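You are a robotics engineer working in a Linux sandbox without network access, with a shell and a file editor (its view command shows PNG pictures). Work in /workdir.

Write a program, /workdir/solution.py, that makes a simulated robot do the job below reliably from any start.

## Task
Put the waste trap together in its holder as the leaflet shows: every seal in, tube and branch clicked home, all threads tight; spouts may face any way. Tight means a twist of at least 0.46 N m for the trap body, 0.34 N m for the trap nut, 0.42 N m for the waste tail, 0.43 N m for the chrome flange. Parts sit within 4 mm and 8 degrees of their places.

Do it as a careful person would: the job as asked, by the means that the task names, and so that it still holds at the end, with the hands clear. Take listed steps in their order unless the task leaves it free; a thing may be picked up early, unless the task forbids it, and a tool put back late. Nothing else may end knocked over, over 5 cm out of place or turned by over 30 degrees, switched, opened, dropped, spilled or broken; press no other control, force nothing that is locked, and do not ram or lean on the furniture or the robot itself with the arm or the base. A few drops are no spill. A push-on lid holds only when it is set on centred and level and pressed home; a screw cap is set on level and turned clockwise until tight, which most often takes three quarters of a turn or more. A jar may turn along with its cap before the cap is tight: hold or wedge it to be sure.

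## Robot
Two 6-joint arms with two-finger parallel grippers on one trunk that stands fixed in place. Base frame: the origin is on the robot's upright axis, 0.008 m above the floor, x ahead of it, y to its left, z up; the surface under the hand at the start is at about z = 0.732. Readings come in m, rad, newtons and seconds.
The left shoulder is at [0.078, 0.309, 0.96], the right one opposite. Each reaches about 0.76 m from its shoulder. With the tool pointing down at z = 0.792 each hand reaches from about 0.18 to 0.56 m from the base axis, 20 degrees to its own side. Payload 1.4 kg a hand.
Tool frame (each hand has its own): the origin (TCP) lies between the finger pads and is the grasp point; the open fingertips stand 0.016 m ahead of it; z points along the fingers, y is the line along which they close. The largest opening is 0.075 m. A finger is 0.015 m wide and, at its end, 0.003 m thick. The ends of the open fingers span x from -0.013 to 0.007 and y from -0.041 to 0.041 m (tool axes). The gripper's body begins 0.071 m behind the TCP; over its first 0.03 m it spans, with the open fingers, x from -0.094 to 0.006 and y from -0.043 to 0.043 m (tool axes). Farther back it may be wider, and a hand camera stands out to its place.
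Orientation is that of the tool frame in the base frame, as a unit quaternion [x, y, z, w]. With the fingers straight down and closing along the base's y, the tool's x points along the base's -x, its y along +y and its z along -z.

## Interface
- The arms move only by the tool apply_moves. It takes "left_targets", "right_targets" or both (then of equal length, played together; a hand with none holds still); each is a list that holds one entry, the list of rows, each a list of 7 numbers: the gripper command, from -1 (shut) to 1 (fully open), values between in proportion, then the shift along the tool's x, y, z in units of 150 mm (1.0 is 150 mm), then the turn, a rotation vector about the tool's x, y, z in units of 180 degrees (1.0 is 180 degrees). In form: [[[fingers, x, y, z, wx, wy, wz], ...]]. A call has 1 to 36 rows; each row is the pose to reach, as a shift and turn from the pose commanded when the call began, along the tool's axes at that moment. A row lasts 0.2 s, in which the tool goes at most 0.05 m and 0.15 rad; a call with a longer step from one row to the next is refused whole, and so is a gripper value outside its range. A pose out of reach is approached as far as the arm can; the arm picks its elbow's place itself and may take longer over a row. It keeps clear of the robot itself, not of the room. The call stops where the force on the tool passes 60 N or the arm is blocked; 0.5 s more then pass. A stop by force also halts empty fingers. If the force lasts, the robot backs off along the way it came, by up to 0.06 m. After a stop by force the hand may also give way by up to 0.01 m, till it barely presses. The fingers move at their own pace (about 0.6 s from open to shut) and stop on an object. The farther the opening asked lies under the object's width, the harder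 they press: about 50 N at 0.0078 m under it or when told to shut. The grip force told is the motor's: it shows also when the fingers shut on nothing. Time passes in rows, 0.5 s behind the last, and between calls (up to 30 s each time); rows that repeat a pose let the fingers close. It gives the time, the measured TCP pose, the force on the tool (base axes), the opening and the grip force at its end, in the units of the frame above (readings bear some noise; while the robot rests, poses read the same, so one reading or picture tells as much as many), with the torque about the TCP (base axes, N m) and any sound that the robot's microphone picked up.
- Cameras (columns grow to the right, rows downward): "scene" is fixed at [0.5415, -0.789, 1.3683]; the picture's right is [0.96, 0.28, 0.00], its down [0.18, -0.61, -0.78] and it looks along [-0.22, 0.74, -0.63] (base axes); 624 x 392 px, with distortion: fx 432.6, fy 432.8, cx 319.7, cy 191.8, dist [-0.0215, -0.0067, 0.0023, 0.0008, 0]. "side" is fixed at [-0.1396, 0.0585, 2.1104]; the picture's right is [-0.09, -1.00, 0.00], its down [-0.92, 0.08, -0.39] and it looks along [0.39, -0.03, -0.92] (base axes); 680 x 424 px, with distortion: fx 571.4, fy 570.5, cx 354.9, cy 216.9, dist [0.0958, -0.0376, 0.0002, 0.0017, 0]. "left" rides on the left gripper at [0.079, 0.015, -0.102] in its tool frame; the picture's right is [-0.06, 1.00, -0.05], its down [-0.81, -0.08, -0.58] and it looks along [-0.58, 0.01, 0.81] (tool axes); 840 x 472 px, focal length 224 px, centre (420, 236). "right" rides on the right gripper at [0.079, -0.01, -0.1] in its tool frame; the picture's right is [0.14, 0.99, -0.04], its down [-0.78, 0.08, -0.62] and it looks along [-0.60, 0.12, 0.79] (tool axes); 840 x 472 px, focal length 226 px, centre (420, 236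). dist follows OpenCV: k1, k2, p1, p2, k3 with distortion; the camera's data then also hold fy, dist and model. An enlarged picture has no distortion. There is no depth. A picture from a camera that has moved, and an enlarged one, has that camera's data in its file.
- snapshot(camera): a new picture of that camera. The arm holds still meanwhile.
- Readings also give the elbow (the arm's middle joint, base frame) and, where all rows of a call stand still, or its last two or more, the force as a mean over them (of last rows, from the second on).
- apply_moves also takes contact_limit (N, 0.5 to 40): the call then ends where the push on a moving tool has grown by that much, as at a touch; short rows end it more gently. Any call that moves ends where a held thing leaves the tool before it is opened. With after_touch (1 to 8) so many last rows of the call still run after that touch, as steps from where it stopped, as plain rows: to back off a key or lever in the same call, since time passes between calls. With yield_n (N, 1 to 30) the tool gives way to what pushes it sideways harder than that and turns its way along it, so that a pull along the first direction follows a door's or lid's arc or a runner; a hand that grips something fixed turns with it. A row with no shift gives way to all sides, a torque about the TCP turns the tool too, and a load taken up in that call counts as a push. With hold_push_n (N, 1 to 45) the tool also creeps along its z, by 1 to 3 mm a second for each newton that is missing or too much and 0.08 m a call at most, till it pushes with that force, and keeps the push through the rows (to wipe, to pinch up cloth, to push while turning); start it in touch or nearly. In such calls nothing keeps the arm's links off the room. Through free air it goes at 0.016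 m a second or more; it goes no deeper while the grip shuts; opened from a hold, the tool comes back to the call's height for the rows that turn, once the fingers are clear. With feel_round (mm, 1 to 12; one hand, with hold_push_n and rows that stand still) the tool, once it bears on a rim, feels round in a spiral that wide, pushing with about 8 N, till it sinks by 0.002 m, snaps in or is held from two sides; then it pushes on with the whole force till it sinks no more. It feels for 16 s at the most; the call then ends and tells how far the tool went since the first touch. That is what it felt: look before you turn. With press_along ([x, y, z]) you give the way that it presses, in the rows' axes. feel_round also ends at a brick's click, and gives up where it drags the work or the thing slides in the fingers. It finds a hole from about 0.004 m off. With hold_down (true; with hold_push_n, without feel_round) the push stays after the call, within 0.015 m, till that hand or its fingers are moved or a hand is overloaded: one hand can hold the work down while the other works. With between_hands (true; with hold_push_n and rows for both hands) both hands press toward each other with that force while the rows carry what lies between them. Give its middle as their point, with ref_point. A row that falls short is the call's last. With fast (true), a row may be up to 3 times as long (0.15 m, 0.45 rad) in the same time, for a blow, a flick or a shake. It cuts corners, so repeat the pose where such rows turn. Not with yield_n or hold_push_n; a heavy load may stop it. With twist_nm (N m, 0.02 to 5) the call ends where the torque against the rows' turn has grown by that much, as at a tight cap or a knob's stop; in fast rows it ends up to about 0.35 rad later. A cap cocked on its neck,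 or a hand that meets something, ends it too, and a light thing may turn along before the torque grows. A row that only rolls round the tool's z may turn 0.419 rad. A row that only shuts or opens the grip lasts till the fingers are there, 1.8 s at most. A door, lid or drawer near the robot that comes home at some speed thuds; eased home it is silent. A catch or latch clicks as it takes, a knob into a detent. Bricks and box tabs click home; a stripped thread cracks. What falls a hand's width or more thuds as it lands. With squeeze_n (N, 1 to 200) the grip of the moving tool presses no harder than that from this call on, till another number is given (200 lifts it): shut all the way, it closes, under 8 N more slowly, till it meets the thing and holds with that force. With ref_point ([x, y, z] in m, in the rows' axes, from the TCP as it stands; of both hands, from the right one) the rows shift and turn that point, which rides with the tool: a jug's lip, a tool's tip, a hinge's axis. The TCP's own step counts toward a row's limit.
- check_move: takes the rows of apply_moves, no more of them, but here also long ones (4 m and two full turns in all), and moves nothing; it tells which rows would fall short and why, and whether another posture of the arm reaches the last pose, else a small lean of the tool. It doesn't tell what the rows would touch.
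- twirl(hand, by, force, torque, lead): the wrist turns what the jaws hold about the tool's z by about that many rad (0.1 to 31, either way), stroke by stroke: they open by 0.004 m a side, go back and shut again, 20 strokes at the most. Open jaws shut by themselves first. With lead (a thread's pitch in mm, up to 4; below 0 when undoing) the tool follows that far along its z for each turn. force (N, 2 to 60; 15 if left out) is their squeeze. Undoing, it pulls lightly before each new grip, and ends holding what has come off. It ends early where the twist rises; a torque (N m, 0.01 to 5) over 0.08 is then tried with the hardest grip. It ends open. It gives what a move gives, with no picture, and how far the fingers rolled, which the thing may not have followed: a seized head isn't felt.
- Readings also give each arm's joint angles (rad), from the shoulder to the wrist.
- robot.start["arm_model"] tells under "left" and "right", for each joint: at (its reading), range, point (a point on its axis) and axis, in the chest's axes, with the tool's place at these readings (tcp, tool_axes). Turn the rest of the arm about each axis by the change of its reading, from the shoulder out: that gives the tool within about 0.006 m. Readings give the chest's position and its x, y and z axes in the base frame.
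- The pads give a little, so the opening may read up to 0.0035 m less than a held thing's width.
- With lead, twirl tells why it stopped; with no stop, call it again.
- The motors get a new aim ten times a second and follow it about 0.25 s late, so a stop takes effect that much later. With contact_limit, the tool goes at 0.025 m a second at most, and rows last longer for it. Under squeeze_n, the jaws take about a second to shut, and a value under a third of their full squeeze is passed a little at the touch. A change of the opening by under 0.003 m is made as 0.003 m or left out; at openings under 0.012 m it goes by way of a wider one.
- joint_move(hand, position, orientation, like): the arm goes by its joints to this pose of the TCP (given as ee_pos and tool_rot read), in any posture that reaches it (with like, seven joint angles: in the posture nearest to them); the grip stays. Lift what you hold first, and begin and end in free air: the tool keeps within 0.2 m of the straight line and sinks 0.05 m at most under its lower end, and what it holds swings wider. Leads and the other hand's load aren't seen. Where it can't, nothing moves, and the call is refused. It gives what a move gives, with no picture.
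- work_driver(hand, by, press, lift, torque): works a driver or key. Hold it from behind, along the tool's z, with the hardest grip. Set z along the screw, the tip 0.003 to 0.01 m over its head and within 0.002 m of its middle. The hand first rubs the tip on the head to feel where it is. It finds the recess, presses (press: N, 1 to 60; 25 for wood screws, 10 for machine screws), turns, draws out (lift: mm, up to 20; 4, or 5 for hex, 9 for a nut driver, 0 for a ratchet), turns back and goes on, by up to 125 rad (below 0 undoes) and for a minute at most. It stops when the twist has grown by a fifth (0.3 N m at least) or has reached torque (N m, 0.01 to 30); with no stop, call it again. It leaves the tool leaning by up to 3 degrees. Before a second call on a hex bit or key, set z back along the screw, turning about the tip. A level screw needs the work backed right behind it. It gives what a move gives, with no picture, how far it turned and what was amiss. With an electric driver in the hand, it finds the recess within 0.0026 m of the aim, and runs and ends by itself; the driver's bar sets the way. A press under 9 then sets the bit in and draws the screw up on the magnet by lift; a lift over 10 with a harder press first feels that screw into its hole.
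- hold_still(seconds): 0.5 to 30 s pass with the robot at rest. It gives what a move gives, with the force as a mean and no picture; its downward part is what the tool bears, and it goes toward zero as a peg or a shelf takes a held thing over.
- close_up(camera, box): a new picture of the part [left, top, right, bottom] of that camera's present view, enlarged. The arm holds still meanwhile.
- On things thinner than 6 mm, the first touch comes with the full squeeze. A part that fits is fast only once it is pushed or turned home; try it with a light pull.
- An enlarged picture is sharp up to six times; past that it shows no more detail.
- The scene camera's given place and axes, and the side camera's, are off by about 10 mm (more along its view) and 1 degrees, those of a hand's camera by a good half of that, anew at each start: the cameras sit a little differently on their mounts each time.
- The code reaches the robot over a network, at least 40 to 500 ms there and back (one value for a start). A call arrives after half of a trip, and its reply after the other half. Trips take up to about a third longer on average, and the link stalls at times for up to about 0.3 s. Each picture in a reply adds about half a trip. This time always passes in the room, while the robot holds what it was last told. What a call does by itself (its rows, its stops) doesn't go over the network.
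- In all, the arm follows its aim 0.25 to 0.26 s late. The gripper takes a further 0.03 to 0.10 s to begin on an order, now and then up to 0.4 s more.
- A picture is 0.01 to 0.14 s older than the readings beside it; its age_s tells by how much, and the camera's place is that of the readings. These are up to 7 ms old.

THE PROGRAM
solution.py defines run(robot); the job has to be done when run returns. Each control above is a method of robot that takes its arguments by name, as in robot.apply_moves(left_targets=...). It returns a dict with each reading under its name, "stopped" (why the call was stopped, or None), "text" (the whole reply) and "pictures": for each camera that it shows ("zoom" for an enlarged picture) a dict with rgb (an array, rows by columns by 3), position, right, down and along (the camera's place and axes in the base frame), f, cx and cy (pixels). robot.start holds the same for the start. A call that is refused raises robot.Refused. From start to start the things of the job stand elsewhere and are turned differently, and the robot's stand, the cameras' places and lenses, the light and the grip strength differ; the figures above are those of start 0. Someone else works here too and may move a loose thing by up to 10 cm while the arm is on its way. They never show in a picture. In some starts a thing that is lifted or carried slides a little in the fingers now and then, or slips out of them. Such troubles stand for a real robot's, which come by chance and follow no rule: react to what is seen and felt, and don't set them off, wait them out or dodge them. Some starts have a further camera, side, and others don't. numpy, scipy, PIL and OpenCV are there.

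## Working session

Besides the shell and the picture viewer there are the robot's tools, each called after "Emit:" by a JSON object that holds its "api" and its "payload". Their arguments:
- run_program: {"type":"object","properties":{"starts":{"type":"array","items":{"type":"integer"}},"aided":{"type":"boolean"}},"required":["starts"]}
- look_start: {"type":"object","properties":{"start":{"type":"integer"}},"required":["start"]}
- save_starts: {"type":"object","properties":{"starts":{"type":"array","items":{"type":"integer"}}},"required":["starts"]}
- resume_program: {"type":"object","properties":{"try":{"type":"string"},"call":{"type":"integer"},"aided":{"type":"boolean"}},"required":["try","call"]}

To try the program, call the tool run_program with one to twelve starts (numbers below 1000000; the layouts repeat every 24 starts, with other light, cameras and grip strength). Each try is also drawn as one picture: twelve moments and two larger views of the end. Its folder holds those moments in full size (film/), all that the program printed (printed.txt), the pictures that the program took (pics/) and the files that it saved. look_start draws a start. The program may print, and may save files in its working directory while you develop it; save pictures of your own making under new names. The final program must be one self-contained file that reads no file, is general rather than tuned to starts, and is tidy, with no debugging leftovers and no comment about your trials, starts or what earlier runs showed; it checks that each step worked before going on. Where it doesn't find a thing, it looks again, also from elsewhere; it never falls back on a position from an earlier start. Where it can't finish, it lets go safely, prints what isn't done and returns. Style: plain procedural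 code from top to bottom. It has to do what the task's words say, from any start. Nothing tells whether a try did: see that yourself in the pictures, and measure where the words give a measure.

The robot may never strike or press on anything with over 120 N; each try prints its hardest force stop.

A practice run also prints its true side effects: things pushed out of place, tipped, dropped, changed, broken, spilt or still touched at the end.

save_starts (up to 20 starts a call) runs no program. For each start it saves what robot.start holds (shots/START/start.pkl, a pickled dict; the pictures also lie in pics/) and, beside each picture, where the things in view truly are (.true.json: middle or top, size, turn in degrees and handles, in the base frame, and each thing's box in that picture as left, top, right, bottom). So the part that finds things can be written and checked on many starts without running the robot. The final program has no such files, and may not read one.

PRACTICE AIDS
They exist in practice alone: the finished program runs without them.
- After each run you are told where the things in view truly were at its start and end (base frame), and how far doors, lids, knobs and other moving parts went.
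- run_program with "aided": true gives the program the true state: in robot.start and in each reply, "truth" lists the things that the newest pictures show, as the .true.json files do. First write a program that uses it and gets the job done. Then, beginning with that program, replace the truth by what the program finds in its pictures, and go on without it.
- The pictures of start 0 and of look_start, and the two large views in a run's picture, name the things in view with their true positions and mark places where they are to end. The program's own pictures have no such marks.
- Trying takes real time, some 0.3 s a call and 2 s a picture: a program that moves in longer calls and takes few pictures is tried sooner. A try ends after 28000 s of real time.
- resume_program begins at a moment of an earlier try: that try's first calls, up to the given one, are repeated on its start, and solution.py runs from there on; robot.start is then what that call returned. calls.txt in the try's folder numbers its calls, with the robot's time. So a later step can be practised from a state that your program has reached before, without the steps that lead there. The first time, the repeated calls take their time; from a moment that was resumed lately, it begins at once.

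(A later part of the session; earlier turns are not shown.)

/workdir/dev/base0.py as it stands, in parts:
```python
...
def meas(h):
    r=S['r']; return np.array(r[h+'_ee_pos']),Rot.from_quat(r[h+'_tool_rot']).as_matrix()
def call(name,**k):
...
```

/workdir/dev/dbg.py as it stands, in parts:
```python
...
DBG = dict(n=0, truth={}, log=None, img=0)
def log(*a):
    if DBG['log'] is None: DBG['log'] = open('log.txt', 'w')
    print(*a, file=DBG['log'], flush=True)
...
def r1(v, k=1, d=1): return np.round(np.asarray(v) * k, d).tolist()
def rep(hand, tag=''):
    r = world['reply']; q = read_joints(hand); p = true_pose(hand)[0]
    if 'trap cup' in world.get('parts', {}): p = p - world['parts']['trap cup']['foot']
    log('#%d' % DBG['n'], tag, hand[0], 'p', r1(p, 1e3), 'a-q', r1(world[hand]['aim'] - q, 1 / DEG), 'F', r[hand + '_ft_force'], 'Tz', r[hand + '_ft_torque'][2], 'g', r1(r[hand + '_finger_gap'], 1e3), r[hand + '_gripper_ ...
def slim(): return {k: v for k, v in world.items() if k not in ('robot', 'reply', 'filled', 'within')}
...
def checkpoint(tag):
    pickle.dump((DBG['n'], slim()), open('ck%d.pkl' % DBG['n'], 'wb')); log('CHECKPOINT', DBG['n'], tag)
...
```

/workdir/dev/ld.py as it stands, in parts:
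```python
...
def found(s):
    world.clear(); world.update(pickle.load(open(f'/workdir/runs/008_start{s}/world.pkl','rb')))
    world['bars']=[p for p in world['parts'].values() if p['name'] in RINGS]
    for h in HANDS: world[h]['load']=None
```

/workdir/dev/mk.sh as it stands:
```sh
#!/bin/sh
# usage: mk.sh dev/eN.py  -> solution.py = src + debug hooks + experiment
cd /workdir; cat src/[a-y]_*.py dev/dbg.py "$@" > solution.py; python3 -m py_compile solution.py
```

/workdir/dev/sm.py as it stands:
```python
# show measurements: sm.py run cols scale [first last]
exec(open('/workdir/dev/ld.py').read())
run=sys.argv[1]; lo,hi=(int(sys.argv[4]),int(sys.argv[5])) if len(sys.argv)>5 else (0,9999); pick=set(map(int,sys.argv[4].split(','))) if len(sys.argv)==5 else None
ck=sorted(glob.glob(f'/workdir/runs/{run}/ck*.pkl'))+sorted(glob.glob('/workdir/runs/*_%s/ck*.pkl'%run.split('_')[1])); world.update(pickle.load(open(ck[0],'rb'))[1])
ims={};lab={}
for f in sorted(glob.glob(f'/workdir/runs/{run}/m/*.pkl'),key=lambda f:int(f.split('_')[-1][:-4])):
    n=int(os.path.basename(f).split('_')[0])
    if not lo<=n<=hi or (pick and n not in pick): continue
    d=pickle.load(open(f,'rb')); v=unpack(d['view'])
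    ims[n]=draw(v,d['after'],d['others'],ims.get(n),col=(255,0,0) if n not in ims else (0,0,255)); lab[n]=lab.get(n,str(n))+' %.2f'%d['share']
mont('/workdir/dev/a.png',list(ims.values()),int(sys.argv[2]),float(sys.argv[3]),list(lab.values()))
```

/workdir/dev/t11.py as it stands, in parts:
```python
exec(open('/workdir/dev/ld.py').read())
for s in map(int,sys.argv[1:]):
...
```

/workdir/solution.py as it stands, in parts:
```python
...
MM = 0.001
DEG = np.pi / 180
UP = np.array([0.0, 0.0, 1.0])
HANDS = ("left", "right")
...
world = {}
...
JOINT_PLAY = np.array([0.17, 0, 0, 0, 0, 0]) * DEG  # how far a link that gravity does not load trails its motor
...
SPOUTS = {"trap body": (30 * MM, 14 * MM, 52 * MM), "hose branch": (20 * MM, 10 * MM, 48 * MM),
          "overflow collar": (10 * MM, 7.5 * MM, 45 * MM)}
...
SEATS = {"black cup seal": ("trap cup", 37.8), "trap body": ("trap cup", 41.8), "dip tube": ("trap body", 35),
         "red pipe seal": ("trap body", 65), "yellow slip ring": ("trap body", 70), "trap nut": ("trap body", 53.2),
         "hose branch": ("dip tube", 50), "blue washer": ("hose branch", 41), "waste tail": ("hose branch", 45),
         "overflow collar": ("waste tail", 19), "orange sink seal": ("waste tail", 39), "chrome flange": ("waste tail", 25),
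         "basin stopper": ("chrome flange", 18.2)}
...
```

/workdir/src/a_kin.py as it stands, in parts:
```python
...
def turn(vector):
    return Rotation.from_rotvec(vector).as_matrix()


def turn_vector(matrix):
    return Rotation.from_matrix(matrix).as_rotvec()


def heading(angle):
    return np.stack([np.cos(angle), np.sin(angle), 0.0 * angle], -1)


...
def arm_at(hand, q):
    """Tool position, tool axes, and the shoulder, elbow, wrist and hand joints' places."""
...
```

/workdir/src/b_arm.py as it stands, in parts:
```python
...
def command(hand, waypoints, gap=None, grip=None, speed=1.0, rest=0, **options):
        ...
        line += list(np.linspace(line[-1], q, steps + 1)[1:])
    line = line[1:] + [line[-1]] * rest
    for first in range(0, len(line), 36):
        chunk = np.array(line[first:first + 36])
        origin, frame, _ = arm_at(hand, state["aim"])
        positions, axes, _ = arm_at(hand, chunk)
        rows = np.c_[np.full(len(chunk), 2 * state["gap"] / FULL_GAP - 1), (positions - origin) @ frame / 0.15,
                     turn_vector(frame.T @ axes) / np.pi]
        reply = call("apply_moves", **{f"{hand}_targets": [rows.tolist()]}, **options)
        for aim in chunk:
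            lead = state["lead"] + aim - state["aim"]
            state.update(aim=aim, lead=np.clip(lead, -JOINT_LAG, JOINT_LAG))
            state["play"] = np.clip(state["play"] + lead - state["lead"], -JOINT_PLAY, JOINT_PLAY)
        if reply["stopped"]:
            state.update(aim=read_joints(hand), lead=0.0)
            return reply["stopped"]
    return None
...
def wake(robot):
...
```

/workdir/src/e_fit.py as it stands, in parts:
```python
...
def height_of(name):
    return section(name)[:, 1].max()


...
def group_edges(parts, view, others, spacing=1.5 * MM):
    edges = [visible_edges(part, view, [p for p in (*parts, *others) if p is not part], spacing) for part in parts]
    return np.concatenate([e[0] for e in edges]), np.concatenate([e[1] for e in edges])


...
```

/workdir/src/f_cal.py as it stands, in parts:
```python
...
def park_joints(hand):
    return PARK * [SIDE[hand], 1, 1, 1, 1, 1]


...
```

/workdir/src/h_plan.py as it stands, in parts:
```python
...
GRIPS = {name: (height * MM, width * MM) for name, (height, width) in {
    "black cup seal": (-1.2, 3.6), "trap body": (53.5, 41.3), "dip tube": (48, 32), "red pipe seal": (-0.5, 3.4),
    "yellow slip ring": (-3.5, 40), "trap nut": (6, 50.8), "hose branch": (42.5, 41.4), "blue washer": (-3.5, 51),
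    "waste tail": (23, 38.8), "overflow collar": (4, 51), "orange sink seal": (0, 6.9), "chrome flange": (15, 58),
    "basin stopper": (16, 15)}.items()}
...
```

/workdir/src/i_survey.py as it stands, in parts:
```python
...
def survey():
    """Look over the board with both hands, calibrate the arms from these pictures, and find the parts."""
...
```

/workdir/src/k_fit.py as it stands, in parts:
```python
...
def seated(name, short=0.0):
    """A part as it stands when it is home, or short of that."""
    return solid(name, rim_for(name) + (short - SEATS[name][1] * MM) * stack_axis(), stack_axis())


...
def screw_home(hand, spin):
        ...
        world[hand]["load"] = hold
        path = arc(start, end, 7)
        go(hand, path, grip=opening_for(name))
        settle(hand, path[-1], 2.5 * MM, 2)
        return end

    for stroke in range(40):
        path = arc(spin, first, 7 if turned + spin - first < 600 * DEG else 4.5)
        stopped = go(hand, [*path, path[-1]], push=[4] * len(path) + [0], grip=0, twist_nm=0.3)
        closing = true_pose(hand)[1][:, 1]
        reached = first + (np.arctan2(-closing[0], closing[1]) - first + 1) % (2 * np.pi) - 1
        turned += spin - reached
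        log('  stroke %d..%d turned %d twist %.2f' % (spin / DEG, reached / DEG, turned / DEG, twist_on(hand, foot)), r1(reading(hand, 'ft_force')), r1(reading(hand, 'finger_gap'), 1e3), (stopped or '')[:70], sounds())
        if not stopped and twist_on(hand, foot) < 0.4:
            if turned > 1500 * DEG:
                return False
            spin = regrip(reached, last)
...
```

View /workdir/dev/a.png

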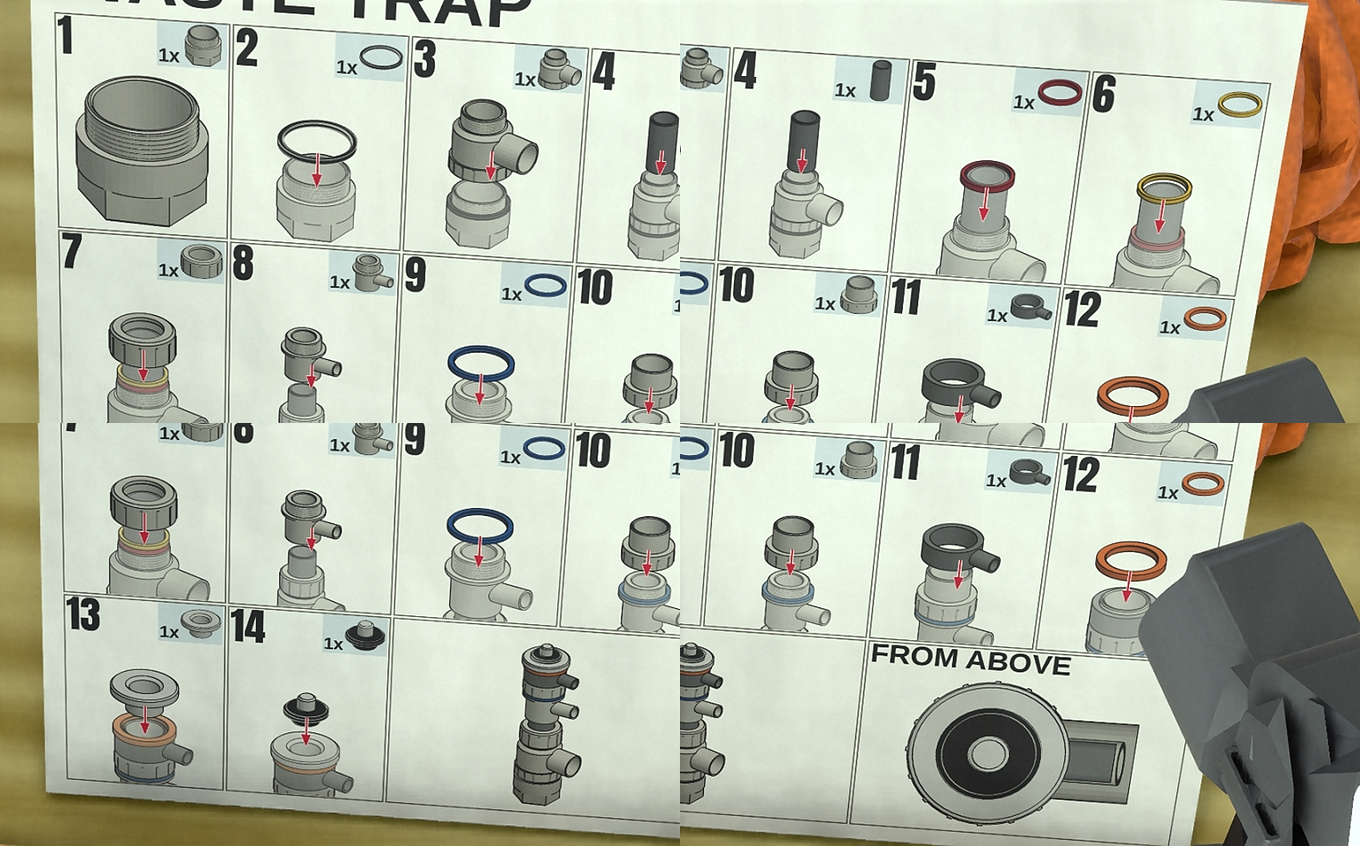

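```bash
cd /workdir && cat > dev/mock.py <<'E'
# offline smoke test: perfect kinematics, vision stubbed.  mock.py start
exec(open('/workdir/dev/ld.py').read())
os.makedirs('/tmp/mock',exist_ok=True); os.chdir('/tmp/mock')
class Robot:
    class Refused(Exception): pass
    def __init__(s):
        s.pose={h:list(arm_at(h,world[h]['aim'])[:2]) for h in HANDS}; s.gap={h:.05 for h in HANDS}; s.t=0; s.turned=0; s.pics=0; s.n=0; s.name=None
    def reply(s,**k):
        r=dict(time_s=s.t,stopped=None,text='sound: a click',pictures={},truth=[dict(name='trap cup',centre=[0,0,0],foot_top_z=[0,0],tilt=0,yaw=0)])
        for h in HANDS:
            r.update({h+'_ee_pos':s.pose[h][0],h+'_tool_rot':Rotation.from_matrix(s.pose[h][1]).as_quat(),h+'_ft_force':[0,0,2],h+'_ft_torque':[0,0,1.0*(s.turned>15)],h+'_gripper_force':0,
                      h+'_finger_gap':max(s.gap[h],GRIPS[s.name][1]-.001 if s.name else 0)})
        s.n+=1; return dict(r,**k)
    def apply_moves(s,**k):
        for h in HANDS:
            if h+'_targets' in k:
                rows=np.array(k[h+'_targets'][0]); assert 1<=len(rows)<=36 and np.isfinite(rows).all() and np.abs(rows[:,0]).max()<=1+1e-12,rows
                p0,R0=s.pose[h]; p,R=p0,R0
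                for r in rows:
                    p1,R1=p0+R0@r[1:4]*.15,R0@turn(r[4:]*np.pi)
                    assert np.linalg.norm(p1-p)<=.05 and np.linalg.norm(turn_vector(R1@R.T))<=.15,(np.linalg.norm(p1-p),np.linalg.norm(turn_vector(R1@R.T)))
                    if 'twist_nm' in k: s.turned-=turn_vector(R1@R.T)[2]
                    p,R=p1,R1
                s.pose[h]=[p,R]; s.gap[h]=(rows[-1,0]+1)/2*.075; s.t+=.2*len(rows)+.7
        return s.reply()
    def pic(s,h):
        p,R=s.pose[h]; place,frame=world[h]['mount']; A=R@frame; s.pics+=1; s.t+=.3
        return dict(rgb=np.zeros((472,840,3),np.uint8),f=224,cx=420,cy=236,position=p+R@place,right=A[:,0],down=A[:,1],along=A[:,2])
    def snapshot(s,camera): return s.reply(pictures={camera:s.pic(camera)})
    def close_up(s,camera,box): return s.reply(pictures={'zoom':s.pic(camera)})
    def hold_still(s,seconds): s.t+=seconds; return s.reply()
def measure(parts,view,others=(),*a,**k): group_edges(parts,view,others); return parts,.9
def refine(parts,views,others=(),*a,**k): return parts,.9
_cs=colour_share
def colour_share(*a): _cs(*a); return 1.
JOINT_LAG=JOINT_LAG*1e-3; JOINT_DROOP=JOINT_DROOP*0; JOINT_PLAY=JOINT_PLAY*0
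exec(open('/workdir/dev/dbg.py').read()); DBG.update(max=3000,verbose=0)
for s in map(int,sys.argv[1:]):
    found(s); world.update(fitted=['trap cup'],missing=set())
    for h in HANDS: world[h].update(lead=0.,play=0.,aim=park_joints(h))
    R=world['robot']=Robot(); world['reply']=R.reply(); DBG['calls']=0; out=[]
    for name in SEATS:
        R.name,R.turned=name,0; t0,n0,p0,c0=R.t,R.n,R.pics,time.process_time()
        try: fit(name)
        except RuntimeError as e: print('ERR',e); world['parts'][name]=seated(name)
        world['fitted'].append(name); out.append('%s %ds %dc %dp cpu%d'%(name.split()[0],R.t-t0,R.n-n0,R.pics-p0,time.process_time()-c0))
    print(s,'total',int(R.t),R.n,R.pics,out)
E
time python3 dev/mock.py 0
```

```text
0 total 654 314 93 ['black 18s 15c 6p cpu0', 'trap 101s 33c 7p cpu0', 'dip 58s 39c 11p cpu3', 'red 22s 16c 6p cpu0', 'yellow 24s 17c 7p cpu0', 'trap 103s 33c 7p cpu0', 'hose 28s 20c 8p cpu0', 'blue 24s 17c 7p cpu0', 'waste 110s 39c 7p cpu0', 'overflow 24s 17c 7p cpu0', 'orange 17s 15c 6p cpu0', 'chrome 101s 36c 7p cpu1', 'basin 18s 16c 7p cpu0']
real	0m13.013s
user	0m12.808s
sys	0m0.355s
```

```bash
cd /workdir && cat >> dev/dbg.py <<'E'
def tpos(name):
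    T = DBG['truth']; t = T[name]; c = np.array(t['centre'], float)
    if name in SPOUTS: c = c - heading(t['yaw'] * DEG) * (t['size'][0] - t['size'][1]) / 2
    return (c - height_of(name) / 2 * UP - T['trap cup']['centre'] + 0.026 * UP) / MM, t['tilt']
def learn(names):
    for name in names:
        try: fit(name)
        except RuntimeError as e:
            log('ERR', e)
            if any(world[h]['load'] for h in HANDS): return
        p, tilt = tpos(name); base = SEATS[name][0]; depth = tpos(base)[0][2] + height_of(base) / MM - p[2]
        log('RESULT', name, r1(p), 'tilt', tilt, 'depth %.1f' % depth, 'guess', SEATS[name][1], 't %d' % world['reply']['time_s'], time.strftime('%H:%M:%S'))
        if np.hypot(*p[:2]) > 12 or min(tilt, 180 - tilt) > 10 or abs(depth - SEATS[name][1]) > 8: return
        if name in CLICKS:
            for n in SEATS:
                if name == 'dip tube' and n in ('red pipe seal', 'yellow slip ring', 'trap nut'): SEATS[n] = (SEATS[n][0], SEATS[n][1] - depth + SEATS[name][1])
            SEATS[name] = (base, depth)
        world['parts'][name] = seated(name); world['fitted'].append(name); checkpoint(name)
E
cat > dev/e8.py <<'E'
def run(robot):
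    DBG.update(max=800, verbose=0)
    wake(robot); survey(); checkpoint('survey'); log(time.strftime('%H:%M:%S'))
    learn(list(SEATS))
E
dev/mk.sh dev/e8.py
```

```text
(no output)
```

Emit:
{"api": "run_program", "payload": {"starts": [0,1,2,3,5], "aided": true}}

```text
start 0: the program ran to its end; ended at 218 s after 107 calls; force stops 0; side effects: none; picture: runs/025_start0/film.png
truly, at the start (base frame, m): black cup seal middle [0.354, 0.116, 0.753], turned -95.0 degrees; red pipe seal middle [0.469, 0.196, 0.753], turned -106.0 degrees; yellow slip ring middle [0.292, -0.231, 0.753], turned -83.0 degrees; blue washer middle [0.368, -0.338, 0.753], turned 91.0 degrees; overflow collar middle [0.471, -0.38, 0.753], turned -71.0 degrees; orange sink seal middle [0.379, 0.215, 0.754], turned -108.0 degrees; basin stopper middle [0.462, 0.126, 0.757], turned 157.0 degrees; trap body middle [0.453, -0.124, 0.775], turned -47.0 degrees; dip tube middle [0.563, 0.231, 0.759], turned -1.0 degrees; trap nut middle [0.309, -0.168, 0.755], turned -14.0 degrees; hose branch middle [0.526, 0.086, 0.771], turned -9.0 degrees; waste tail middle [0.463, 0.345, 0.764], turned -130.0 degrees; chrome flange middle [0.352, -0.079, 0.757], turned 10.0 degrees; trap cup middle [0.459, -0.029, 0.769], turned -101.0 degrees; green work board middle [0.417, -0.021, 0.745], turned -101.0 degrees; numbered head middle [0.643, 0.528, 0.841], turned -101.0 degrees
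truly, at the end (base frame, m): black cup seal middle [0.459, -0.029, 0.786], turned -127.0 degrees; red pipe seal middle [0.469, 0.196, 0.753], turned -106.0 degrees; yellow slip ring middle [0.292, -0.231, 0.753], turned -83.0 degrees; blue washer middle [0.368, -0.338, 0.753], turned 91.0 degrees; overflow collar middle [0.471, -0.38, 0.753], turned -71.0 degrees; orange sink seal middle [0.379, 0.215, 0.754], turned -108.0 degrees; basin stopper middle [0.462, 0.126, 0.757], turned 157.0 degrees; trap body middle [0.506, -0.209, 0.775], turned -53.0 degrees; dip tube middle [0.564, 0.232, 0.759], turned 51.0 degrees; trap nut middle [0.309, -0.168, 0.755], turned -14.0 degrees; hose branch middle [0.526, 0.086, 0.771], turned -9.0 degrees; waste tail middle [0.463, 0.345, 0.764], turned -130.0 degrees; chrome flange middle [0.352, -0.079, 0.757], turned 10.0 degrees; trap cup middle [0.459, -0.029, 0.769], turned -99.0 degrees; green work board middle [0.417, -0.021, 0.745], turned -101.0 degrees; leaflet middle [0.711, -0.079, 0.865], turned -100.0 degrees

start 1: the program ran to its end; ended at 249 s after 142 calls; force stops 0; side effects: none; picture: runs/025_start1/film.png
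truly, at the start (base frame, m): black cup seal middle [0.468, 0.067, 0.757], turned -88.0 degrees; red pipe seal middle [0.575, 0.152, 0.757], turned -90.0 degrees; yellow slip ring middle [0.414, -0.285, 0.757], turned 69.0 degrees; blue washer middle [0.5, -0.389, 0.757], turned 98.0 degrees; overflow collar middle [0.577, -0.43, 0.757], turned -177.0 degrees; orange sink seal middle [0.478, 0.164, 0.758], turned -114.0 degrees; basin stopper middle [0.664, 0.26, 0.761], turned -2.0 degrees; trap body middle [0.398, 0.0, 0.779], turned 30.0 degrees; dip tube middle [0.725, 0.091, 0.763], turned -132.0 degrees; trap nut middle [0.577, -0.224, 0.759], turned -39.0 degrees; hose branch middle [0.406, -0.149, 0.775], turned -70.0 degrees; waste tail middle [0.546, 0.283, 0.768], turned -39.0 degrees; chrome flange middle [0.342, -0.351, 0.761], turned -30.0 degrees; green work board middle [0.535, -0.071, 0.749], turned -98.0 degrees; trap cup middle [0.577, -0.078, 0.773], turned -98.0 degrees
truly, at the end (base frame, m): black cup seal middle [0.577, -0.077, 0.791], turned -130.0 degrees; red pipe seal middle [0.574, 0.152, 0.757], turned -90.0 degrees; yellow slip ring middle [0.414, -0.285, 0.757], turned 69.0 degrees; blue washer middle [0.5, -0.389, 0.757], turned 98.0 degrees; overflow collar middle [0.577, -0.43, 0.757], turned -177.0 degrees; orange sink seal middle [0.478, 0.164, 0.758], turned -114.0 degrees; basin stopper middle [0.664, 0.26, 0.761], turned -2.0 degrees; trap body middle [0.398, 0.0, 0.779], turned 30.0 degrees; dip tube middle [0.723, 0.088, 0.762], turned -123.0 degrees; trap nut middle [0.577, -0.224, 0.759], turned -39.0 degrees; hose branch middle [0.406, -0.149, 0.775], turned -70.0 degrees; waste tail middle [0.546, 0.283, 0.768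], turned -39.0 degrees; chrome flange middle [0.342, -0.351, 0.761], turned -30.0 degrees; trap cup middle [0.577, -0.078, 0.773], turned -100.0 degrees; green work board middle [0.535, -0.071, 0.749], turned -98.0 degrees; leaflet middle [0.832, -0.115, 0.869], turned -98.0 degrees

start 2: the program ran to its end; ended at 217 s after 116 calls; force stops 0; side effects: none; picture: runs/025_start2/film.png
truly, at the start (base frame, m): black cup seal middle [0.288, 0.15, 0.752], turned -68.0 degrees; red pipe seal middle [0.369, -0.192, 0.754], turned -83.0 degrees; yellow slip ring middle [0.361, 0.271, 0.752], turned 104.0 degrees; blue washer middle [0.485, -0.26, 0.752], turned 115.0 degrees; overflow collar middle [0.554, 0.019, 0.752], turned 3.0 degrees; orange sink seal middle [0.271, 0.249, 0.753], turned -65.0 degrees; basin stopper middle [0.346, 0.323, 0.756], turned 172.0 degrees; trap body middle [0.444, -0.068, 0.775], turned 38.0 degrees; dip tube middle [0.421, 0.227, 0.758], turned -69.0 degrees; trap nut middle [0.486, -0.149, 0.754], turned 29.0 degrees; hose branch middle [0.483, 0.36, 0.77], turned -131.0 degrees; waste tail middle [0.36, 0.169, 0.763], turned -79.0 degrees; chrome flange middle [0.284, 0.056, 0.756], turned 3.0 degrees; trap cup middle [0.447, 0.058, 0.768], turned -77.0 degrees; green work board middle [0.405, 0.049, 0.745], turned -77.0 degrees; leaflet middle [0.696, 0.074, 0.864], turned -78.0 degrees
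truly, at the end (base frame, m): black cup seal middle [0.447, 0.057, 0.79], turned -37.0 degrees; red pipe seal middle [0.369, -0.192, 0.754], turned -83.0 degrees; yellow slip ring middle [0.361, 0.271, 0.752], turned 104.0 degrees; blue washer middle [0.485, -0.26, 0.752], turned 115.0 degrees; overflow collar middle [0.554, 0.019, 0.752], turned 3.0 degrees; orange sink seal middle [0.271, 0.249, 0.753], turned -65.0 degrees; basin stopper middle [0.346, 0.323, 0.756], turned 172.0 degrees; trap body middle [0.444, -0.068, 0.775], turned 38.0 degrees; dip tube middle [0.421, 0.218, 0.758], turned -85.0 degrees; trap nut middle [0.486, -0.149, 0.754], turned 29.0 degrees; hose branch middle [0.483, 0.36, 0.77], turned -131.0 degrees; waste tail middle [0.36, 0.169, 0.763], turned -79.0 degrees; chrome flange middle [0.284, 0.056, 0.756], turned 3.0 degrees; trap cup middle [0.447, 0.057, 0.768], turned -77.0 degrees; green work board middle [0.405, 0.049, 0.745], turned -77.0 degrees; leaflet middle [0.696, 0.074, 0.864], turned -78.0 degrees

start 3: the program ran to its end; ended at 253 s after 151 calls; force stops 0; side effects: none; picture: runs/025_start3/film.png
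truly, at the start (base frame, m): black cup seal middle [0.462, 0.212, 0.77], turned -91.0 degrees; red pipe seal middle [0.413, -0.141, 0.77], turned 76.0 degrees; yellow slip ring middle [0.574, 0.294, 0.77], turned 53.0 degrees; blue washer middle [0.48, 0.309, 0.77], turned -126.0 degrees; overflow collar middle [0.611, -0.23, 0.77], turned -174.0 degrees; orange sink seal middle [0.493, -0.242, 0.771], turned -115.0 degrees; basin stopper middle [0.507, 0.4, 0.774], turned 60.0 degrees; trap body middle [0.502, -0.088, 0.792], turned -98.0 degrees; dip tube middle [0.673, 0.227, 0.776], turned -116.0 degrees; trap nut middle [0.354, -0.252, 0.772], turned 63.0 degrees; hose branch middle [0.648, 0.365, 0.788], turned 107.0 degrees; waste tail middle [0.638, 0.161, 0.781], turned 11.0 degrees; chrome flange middle [0.449, 0.038, 0.774], turned -177.0 degrees; green work board middle [0.533, 0.075, 0.762], turned -99.0 degrees; trap cup middle [0.575, 0.068, 0.786], turned -99.0 degrees
truly, at the end (base frame, m): black cup seal middle [0.577, 0.068, 0.81], turned -60.0 degrees; red pipe seal middle [0.413, -0.141, 0.77], turned 76.0 degrees; yellow slip ring middle [0.574, 0.294, 0.77], turned 53.0 degrees; blue washer middle [0.48, 0.309, 0.77], turned -126.0 degrees; overflow collar middle [0.611, -0.23, 0.77], turned -174.0 degrees; orange sink seal middle [0.493, -0.243, 0.771], turned -115.0 degrees; basin stopper middle [0.507, 0.4, 0.774], turned 60.0 degrees; trap body middle [0.501, -0.088, 0.792], turned -98.0 degrees; dip tube middle [0.678, 0.234, 0.776], turned 55.0 degrees; trap nut middle [0.354, -0.252, 0.772], turned 63.0 degrees; hose branch middle [0.648, 0.365, 0.788], turned 107.0 degrees; waste tail middle [0.638, 0.16, 0.781], turned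 11.0 degrees; chrome flange middle [0.449, 0.038, 0.774], turned -177.0 degrees; trap cup middle [0.576, 0.068, 0.786], turned -97.0 degrees; green work board middle [0.533, 0.075, 0.762], turned -99.0 degrees; leaflet middle [0.824, 0.033, 0.882], turned -99.0 degrees

start 5: the program ran to its end; ended at 300 s after 173 calls; force stops 0; side effects: none; picture: runs/025_start5/film.png
truly, at the start (base frame, m): black cup seal middle [0.415, 0.199, 0.752], turned -81.0 degrees; red pipe seal middle [0.462, -0.151, 0.753], turned 96.0 degrees; yellow slip ring middle [0.499, 0.311, 0.752], turned 96.0 degrees; blue washer middle [0.573, -0.23, 0.752], turned 94.0 degrees; overflow collar middle [0.678, -0.193, 0.752], turned 26.0 degrees; orange sink seal middle [0.402, 0.298, 0.753], turned 104.0 degrees; basin stopper middle [0.586, 0.442, 0.756], turned -57.0 degrees; trap body middle [0.572, -0.059, 0.775], turned 152.0 degrees; dip tube middle [0.587, 0.313, 0.758], turned -162.0 degrees; trap nut middle [0.43, 0.067, 0.754], turned 21.0 degrees; hose branch middle [0.493, 0.432, 0.77], turned -127.0 degrees; waste tail middle [0.647, 0.245, 0.763], turned -48.0 degrees; chrome flange middle [0.435, -0.22, 0.756], turned 139.0 degrees; green work board middle [0.521, 0.086, 0.745], turned -83.0 degrees; trap cup middle [0.563, 0.091, 0.768], turned -83.0 degrees
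truly, at the end (base frame, m): black cup seal middle [0.562, 0.091, 0.787], turned -46.0 degrees; red pipe seal middle [0.461, -0.151, 0.753], turned 96.0 degrees; yellow slip ring middle [0.499, 0.311, 0.752], turned 96.0 degrees; blue washer middle [0.572, -0.229, 0.752], turned 94.0 degrees; overflow collar middle [0.677, -0.193, 0.752], turned 26.0 degrees; orange sink seal middle [0.401, 0.298, 0.753], turned 104.0 degrees; basin stopper middle [0.585, 0.442, 0.756], turned -57.0 degrees; trap body middle [0.572, -0.059, 0.775], turned 152.0 degrees; dip tube middle [0.594, 0.315, 0.759], turned 12.0 degrees; trap nut middle [0.43, 0.067, 0.754], turned 21.0 degrees; hose branch middle [0.492, 0.432, 0.77], turned -127.0 degrees; waste tail middle [0.647, 0.245, 0.763], turned -48.0 degrees; chrome flange middle [0.434, -0.22, 0.756], turned 139.0 degrees; trap cup middle [0.562, 0.091, 0.768], turned -81.0 degrees; green work board middle [0.52, 0.086, 0.745], turned -83.0 degrees; leaflet middle [0.819, 0.122, 0.865], turned -82.0 degrees
```

```bash
cd /workdir; for s in 0 1; do echo == $s; cut -c1-170 runs/025_start$s/log.txt; done; for s in 2 3 5; do echo == $s; grep -E "hook|home|RESULT|picked|PICK" runs/025_start$s/log.txt | cut -c1-150; done
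```

```text
== 0
CHECKPOINT 63 survey
16:31:22
#63 PICK black cup seal right lean 15 -1 t 135
  settle 1 [-1.1, 1.5, 4.0] [0.9, 0.8, -0.3]
#70 picked gap 2.4 off [-2.1, 1.0, -0.8] [0.0, 1.2, 0.0]
#72 joint [5.7, -7.3, 33.5] F [-1.5, -1.7, 0.2] axis [0.6, -0.4] black cup seal TRUE [5.0, -8.0, 79.0] yaw -131.0 tilt 9 cup tilt 0
  settle 4 [-2.8, -1.8, -1.6] [-1.4, -0.4, -1.3]
#78 joint [-1.6, -2.4, 4.3] F [-0.7, 0.1, -0.7] axis [1.3, -0.5] black cup seal TRUE [-1.0, -3.0, 49.0] yaw -130.0 tilt 10 cup tilt 0
  settle 2 [-3.8, 0.5, -1.1] [0.4, -0.4, 1.2]
#81 joint [2.9, -3.3, 6.4] F [0.1, -0.3, 0.0] axis [1.3, -0.4] black cup seal TRUE [4.0, -4.0, 51.0] yaw -130.0 tilt 10 cup tilt 0
  settle 3 [0.0, -1.6, 0.1] [-1.6, -0.2, -0.7]
#87 joint [-0.9, 0.5, 0.2] F [0.8, -0.5, 0.3] axis [1.2, -0.5] black cup seal TRUE [0.0, 0.0, 45.0] yaw -130.0 tilt 10 cup tilt 0
  hook [-0.9, -0.5, 0.1]
  home? black cup seal [4.4, 0.9, 4.6] share 0.45 colour 0.57 black cup seal TRUE [0.0, -1.0, 43.0] yaw -131.0 tilt 11
  settle 4 [0.8, 0.7, 2.1] [2.3, 1.5, 3.3]
#95 tamp r p [1.3, -0.6, 66.4] a-q [-0.1, 1.4, 0.7, -1.0, -0.2, -0.1] F [-0.9, -0.2, 2.2] Tz -0.01 g 53.5 0.4  
    black cup seal TRUE [0.0, 0.0, 39.0] yaw -129.0 tilt 9 cup tilt 0
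  home? black cup seal [1.5, 0.5, 5.8] share 0.43 colour 0.66 black cup seal TRUE [0.0, -1.0, 39.0] yaw -127.0 tilt 9
  settle 2 [-0.3, 1.8, 1.4] [-0.2, 0.3, 0.4]
#102 tamp r p [0.3, -1.8, 65.2] a-q [0.1, 1.1, 1.1, -1.6, 0.1, -0.2] F [-1.0, 0.2, 3.3] Tz -0.01 g 53.2 0.0  
    black cup seal TRUE [0.0, 0.0, 34.0] yaw -127.0 tilt 10 cup tilt 0
  home? black cup seal [-0.2, -0.1, 0.8] share 0.42 colour 0.85 black cup seal TRUE [0.0, 0.0, 34.0] yaw -127.0 tilt 10
RESULT black cup seal [0.0, 0.0, 41.0] tilt 10 depth 11.0 guess 16 t 214 16:32:45
CHECKPOINT 105 black cup seal
#105 PICK trap body right lean 15 0 t 214
ERR the trap body is not where it was
RESULT trap body [40.1, -170.8, -0.5] tilt 0 depth 52.5 guess 12 t 217 16:32:48
== 1
CHECKPOINT 63 survey
16:31:09
#63 PICK black cup seal right lean 25 -1 t 135
  settle 3 [-0.5, 2.0, 3.2] [0.8, 0.7, 0.8]
#72 picked gap 1.9 off [0.8, 0.4, 0.4] [0.8, 2.1, -0.3]
#74 joint [1.4, -6.3, 32.7] F [-2.0, -1.6, -0.4] axis [0.9, -0.3] black cup seal TRUE [0.0, -6.0, 79.0] yaw -130.0 tilt 8 cup tilt 0
  settle 4 [0.6, 0.3, 3.1] [-2.4, -0.8, 1.5]
#80 joint [-2.4, -2.7, 5.7] F [-0.8, 0.6, 0.0] axis [1.8, 0.4] black cup seal TRUE [-2.0, -2.0, 52.0] yaw -129.0 tilt 8 cup tilt 0
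  settle 1 [-4.6, -0.2, 1.8] [-0.7, -0.1, 0.8]
#82 joint [2.6, -3.0, 6.0] F [-4.1, -1.8, -1.7] axis [2.2, 0.8] black cup seal TRUE [3.0, -2.0, 53.0] yaw -129.0 tilt 7 cup tilt 0
  settle 3 [1.1, -0.4, 0.8] [-0.3, 0.3, -0.0]
#88 joint [1.1, -1.4, -3.3] F [2.4, 0.6, 1.1] axis [1.7, 0.4] black cup seal TRUE [1.0, -2.0, 45.0] yaw -130.0 tilt 7 cup tilt 0
  hook [1.8, 0.1, -2.8]
  settle 3 [-2.0, 1.5, -5.3] [-0.4, -0.4, -0.2]
#93 joint [1.0, -4.5, 4.6] F [4.2, 2.2, -0.1] axis [2.0, 0.7] black cup seal TRUE [2.0, -4.0, 51.0] yaw -129.0 tilt 7 cup tilt 0
  settle 4 [-1.2, -1.9, 0.6] [-0.0, 0.0, 0.8]
#98 joint [1.9, -1.0, 5.2] F [0.3, 1.0, -0.8] axis [2.1, 0.7] black cup seal TRUE [2.0, -1.0, 52.0] yaw -129.0 tilt 7 cup tilt 0
  settle 4 [-0.3, 1.8, 0.9] [-1.4, -0.0, -0.1]
#103 joint [1.1, -3.4, 4.8] F [-1.0, -0.8, -0.4] axis [2.0, 0.8] black cup seal TRUE [2.0, -3.0, 52.0] yaw -129.0 tilt 7 cup tilt 0
  settle 0 [0.7, 0.5, -0.1] [0.7, 0.5, -0.1]
#106 joint [1.4, -1.5, -1.6] F [-2.2, -2.0, 1.6] axis [2.0, 0.2] black cup seal TRUE [2.0, -2.0, 46.0] yaw -130.0 tilt 6 cup tilt 0
  hook [2.0, 0.2, -1.3]
  settle 0 [0.4, 0.2, 0.8] [0.4, 0.2, 0.8]
#108 joint [2.7, -3.4, 5.0] F [-0.1, -0.2, 0.4] axis [1.9, 0.5] black cup seal TRUE [3.0, -3.0, 52.0] yaw -129.0 tilt 7 cup tilt 0
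  settle 2 [2.5, 1.2, 5.0] [-0.5, 0.6, -0.4]
#113 joint [-0.4, 0.2, -2.3] F [1.8, 0.0, 0.7] axis [1.8, -0.0] black cup seal TRUE [0.0, 1.0, 45.0] yaw -129.0 tilt 7 cup tilt 0
  hook [-0.4, -0.3, -1.8]
  home? black cup seal [-0.9, -0.3, -2.6] share 0.41 colour 0.32 black cup seal TRUE [1.0, 1.0, 45.0] yaw -129.0 tilt 7
  settle 4 [0.2, -0.7, -5.4] [0.9, 2.8, 4.7]
#121 tamp r p [1.6, -1.6, 67.6] a-q [-0.2, 1.5, -0.4, -0.2, -0.2, -0.1] F [0.7, 1.4, 3.1] Tz -0.02 g 53.9 0.8  
    black cup seal TRUE [0.0, 1.0, 34.0] yaw -130.0 tilt 14 cup tilt 0
  home? black cup seal [0.4, -0.2, 6.5] share 0.42 colour 0.39 black cup seal TRUE [0.0, 1.0, 34.0] yaw -130.0 tilt 14
  settle 4 [0.9, -1.9, -1.5] [0.1, -1.3, 1.6]
#130 tamp r p [0.7, -2.7, 65.8] a-q [0.0, 0.9, 0.6, -1.0, -0.0, 0.1] F [-2.4, -1.1, 4.2] Tz 0.02 g 53.9 0.0  
    black cup seal TRUE [0.0, 0.0, 34.0] yaw -130.0 tilt 14 cup tilt 0
  home? black cup seal [0.8, 0.3, 5.7] share 0.39 colour 0.39 black cup seal TRUE [0.0, 1.0, 34.0] yaw -130.0 tilt 14
  settle 4 [2.4, 0.2, 4.3] [-0.1, 2.1, -0.3]
#139 tamp r p [2.0, -3.2, 65.3] a-q [0.1, 1.1, -0.1, -0.2, -0.1, -0.1] F [-1.1, -0.8, 0.7] Tz -0.03 g 53.9 0.4  
    black cup seal TRUE [0.0, 1.0, 34.0] yaw -130.0 tilt 13 cup tilt 0
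  home? black cup seal [0.6, 0.1, 5.8] share 0.41 colour 0.36 black cup seal TRUE [0.0, 1.0, 34.0] yaw -130.0 tilt 13
ERR the black cup seal does not sit in its place
RESULT black cup seal [0.0, 1.0, 42.0] tilt 13 depth 10.0 guess 16 t 248 16:33:25
== 2
#63 PICK black cup seal left lean 15 1 t 131
#74 picked gap 3.5 off [-2.5, -0.5, 0.1] [0.2, -0.8, -0.1]
  hook [1.5, 1.8, 1.5]
  hook [2.8, 0.0, -1.4]
  hook [-0.1, 1.0, 1.9]
  home? black cup seal [2.5, -1.0, 4.1] share 0.37 colour 0.75 black cup seal TRUE [0.0, 0.0, 35.0] yaw -37.0 tilt 16
RESULT black cup seal [0.0, 0.0, 46.0] tilt 16 depth 6.0 guess 16 t 217 16:32:58
== 3
#63 PICK black cup seal left lean 25 1 t 130
#71 picked gap 3.6 off [-2.2, -0.6, -0.7] [1.1, -1.0, -0.5]
  hook [0.6, 0.8, -0.8]
  hook [3.3, 0.4, -2.0]
  hook [0.3, 1.2, 0.5]
  home? black cup seal [-0.5, 0.6, -1.7] share 0.28 colour 0.27 black cup seal TRUE [-1.0, -1.0, 51.0] yaw -66.0 tilt 6
  home? black cup seal [-1.0, 1.2, -1.4] share 0.32 colour 0.37 black cup seal TRUE [2.0, 1.0, 38.0] yaw -64.0 tilt 16
  home? black cup seal [-0.9, 1.1, -1.0] share 0.27 colour 0.39 black cup seal TRUE [2.0, 0.0, 38.0] yaw -62.0 tilt 16
  home? black cup seal [-0.4, 0.2, -0.5] share 0.28 colour 0.48 black cup seal TRUE [1.0, 0.0, 44.0] yaw -60.0 tilt 7
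RESULT black cup seal [1.0, 0.0, 48.0] tilt 7 depth 4.0 guess 16 t 253 16:33:42
== 5
#63 PICK black cup seal left lean 20 1 t 140
#71 picked gap 3.0 off [-2.5, -0.4, -0.7] [0.3, -1.4, -0.1]
  hook [0.2, 1.4, -0.5]
  hook [3.3, 1.4, -2.0]
  hook [1.4, 1.3, -0.7]
  hook [0.9, -1.5, -0.8]
  hook [0.0, 2.5, -8.5]
  home? black cup seal [3.6, -1.9, 1.7] share 0.50 colour 0.63 black cup seal TRUE [-3.0, 0.0, 46.0] yaw -47.0 tilt 11
  home? black cup seal [1.6, 0.0, -1.6] share 0.35 colour 0.86 black cup seal TRUE [0.0, 0.0, 36.0] yaw -46.0 tilt 14
RESULT black cup seal [0.0, 0.0, 43.0] tilt 14 depth 9.0 guess 16 t 299 16:35:54
```

```bash
cd /workdir && python3 dev/sm.py 025_start1 3 0.62 113 131 && cp dev/a.png dev/b.png && python3 dev/sm.py 025_start0 3 0.62 87 105
```

```text
(no output)
```

View /workdir/dev/a.png

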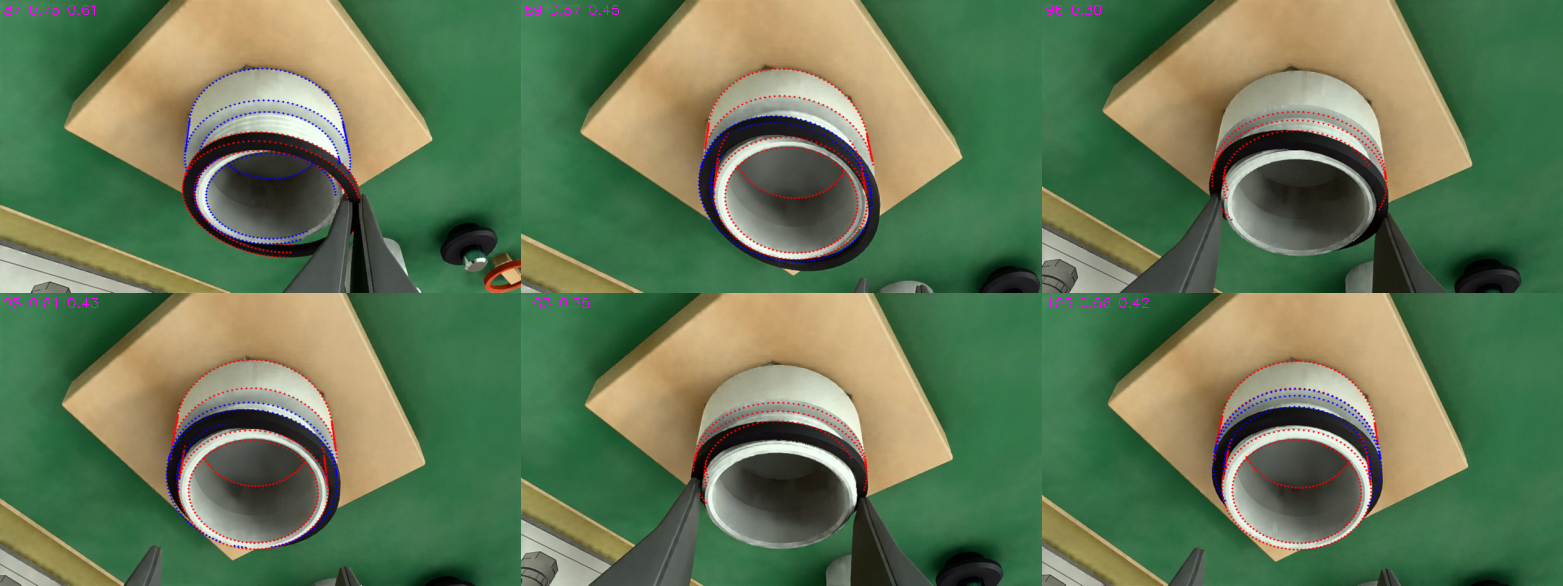

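View /workdir/dev/b.png

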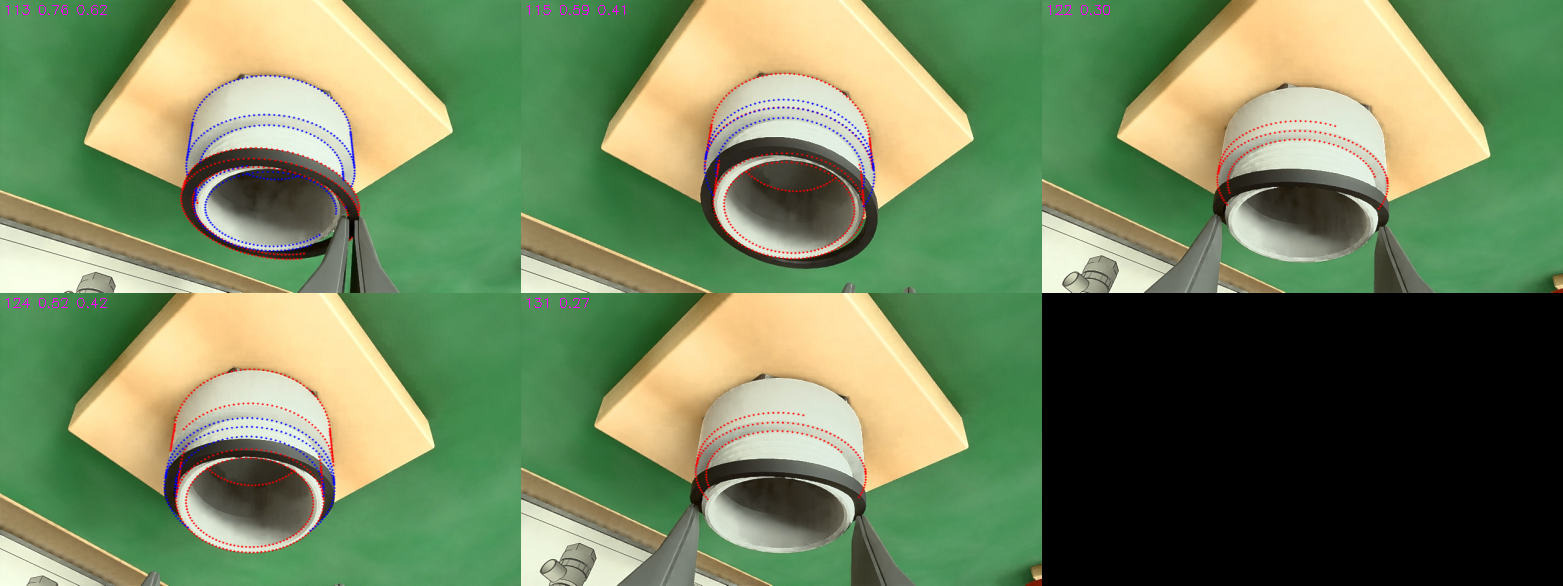

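```bash
cd /workdir && grep -vE "settle" runs/025_start3/log.txt | tail -22 | cut -c1-150; python3 dev/sm.py 025_start3 4 0.47 118 151 && cp dev/a.png dev/b.png; grep -v settle runs/025_start5/log.txt | tail -9 | cut -c1-150;  grep -v settle runs/025_start2/log.txt | tail -4 | cut -c1-150
```

```text
#93 joint [1.0, -0.2, -0.2] F [2.3, -0.5, -0.3] axis [1.6, -0.7] black cup seal TRUE [1.0, -1.0, 45.0] yaw -66.0 tilt 10 cup tilt 0
  hook [0.6, 0.8, -0.8]
#99 joint [-0.2, 2.1, -0.7] F [2.3, -1.4, 1.3] axis [0.7, 0.1] black cup seal TRUE [0.0, 2.0, 45.0] yaw -66.0 tilt 10 cup tilt 1
#104 joint [3.6, 4.1, 7.6] F [-2.1, 0.9, 0.3] axis [1.2, -0.5] black cup seal TRUE [4.0, 4.0, 52.0] yaw -66.0 tilt 10 cup tilt 0
#107 joint [1.1, 2.0, 6.0] F [-2.4, 0.9, 0.6] axis [1.5, -0.9] black cup seal TRUE [2.0, 2.0, 51.0] yaw -66.0 tilt 10 cup tilt 0
#110 joint [2.6, 2.1, -1.3] F [2.4, -1.2, 1.0] axis [0.8, -0.3] black cup seal TRUE [3.0, 2.0, 44.0] yaw -66.0 tilt 9 cup tilt 1
  hook [3.3, 0.4, -2.0]
#116 joint [1.4, 3.2, 5.7] F [-0.3, -1.5, 0.4] axis [1.4, -0.8] black cup seal TRUE [2.0, 3.0, 51.0] yaw -66.0 tilt 10 cup tilt 0
#122 joint [1.1, -0.6, 1.0] F [1.3, 0.0, -0.7] axis [1.6, -0.8] black cup seal TRUE [2.0, -1.0, 46.0] yaw -66.0 tilt 10 cup tilt 0
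  hook [0.3, 1.2, 0.5]
  home? black cup seal [-0.5, 0.6, -1.7] share 0.28 colour 0.27 black cup seal TRUE [-1.0, -1.0, 51.0] yaw -66.0 tilt 6
#130 tamp l p [-0.0, -2.1, 63.2] a-q [0.0, 0.0, 0.9, -0.5, -0.0, -0.0] F [0.0, 0.6, -0.2] Tz 0.0 g 53.5 0.1  
    black cup seal TRUE [3.0, 1.0, 40.0] yaw -65.0 tilt 13 cup tilt 0
  home? black cup seal [-1.0, 1.2, -1.4] share 0.32 colour 0.37 black cup seal TRUE [2.0, 1.0, 38.0] yaw -64.0 tilt 16
#139 tamp l p [-0.2, -1.4, 64.5] a-q [0.0, -0.0, 1.1, -0.8, 0.2, -0.1] F [0.5, -1.1, 0.4] Tz 0.02 g 53.5 0.1  
    black cup seal TRUE [2.0, 0.0, 39.0] yaw -62.0 tilt 15 cup tilt 0
  home? black cup seal [-0.9, 1.1, -1.0] share 0.27 colour 0.39 black cup seal TRUE [2.0, 0.0, 38.0] yaw -62.0 tilt 16
#148 tamp l p [-0.3, -0.1, 74.1] a-q [-0.1, 1.3, 0.4, -1.0, 0.7, -0.0] F [-0.6, 0.6, 4.5] Tz 0.01 g 53.5 0.1  
    black cup seal TRUE [1.0, 0.0, 45.0] yaw -60.0 tilt 7 cup tilt 1
  home? black cup seal [-0.4, 0.2, -0.5] share 0.28 colour 0.48 black cup seal TRUE [1.0, 0.0, 44.0] yaw -60.0 tilt 7
ERR the black cup seal does not sit in its place
RESULT black cup seal [1.0, 0.0, 48.0] tilt 7 depth 4.0 guess 16 t 253 16:33:42
#151 joint [1.2, 0.2, -7.7] F [-1.9, 1.4, 1.6] axis [-0.6, -1.2] black cup seal TRUE [-1.0, 0.0, 44.0] yaw -46.0 tilt 14 cup tilt 9
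#156 joint [2.0, -1.6, -11.3] F [7.3, -2.8, 26.2] axis [-1.2, -1.7] black cup seal TRUE [-2.0, 1.0, 45.0] yaw -47.0 tilt 11 cup tilt 9
#162 joint [2.0, -1.4, -11.4] F [3.1, -2.0, 14.1] axis [-1.6, -1.5] black cup seal TRUE [-2.0, 0.0, 46.0] yaw -47.0 tilt 10 cup tilt 11
  hook [0.0, 2.5, -8.5]
  home? black cup seal [3.6, -1.9, 1.7] share 0.50 colour 0.63 black cup seal TRUE [-3.0, 0.0, 46.0] yaw -47.0 tilt 11
#170 tamp l p [-8.6, 5.4, 51.2] a-q [-0.0, -1.0, 1.4, -2.3, -1.1, -0.6] F [0.5, -0.7, 0.6] Tz 0.01 g 54.0 0.1  
    black cup seal TRUE [0.0, 0.0, 36.0] yaw -47.0 tilt 14 cup tilt 0
  home? black cup seal [1.6, 0.0, -1.6] share 0.35 colour 0.86 black cup seal TRUE [0.0, 0.0, 36.0] yaw -46.0 tilt 14
RESULT black cup seal [0.0, 0.0, 43.0] tilt 14 depth 9.0 guess 16 t 299 16:35:54
#114 joint [0.8, -0.7, 2.3] F [0.6, 0.5, 0.6] axis [1.9, 0.0] black cup seal TRUE [1.0, -1.0, 49.0] yaw -37.0 tilt 8 cup tilt 0
  hook [-0.1, 1.0, 1.9]
  home? black cup seal [2.5, -1.0, 4.1] share 0.37 colour 0.75 black cup seal TRUE [0.0, 0.0, 35.0] yaw -37.0 tilt 16
RESULT black cup seal [0.0, 0.0, 46.0] tilt 16 depth 6.0 guess 16 t 217 16:32:58
```

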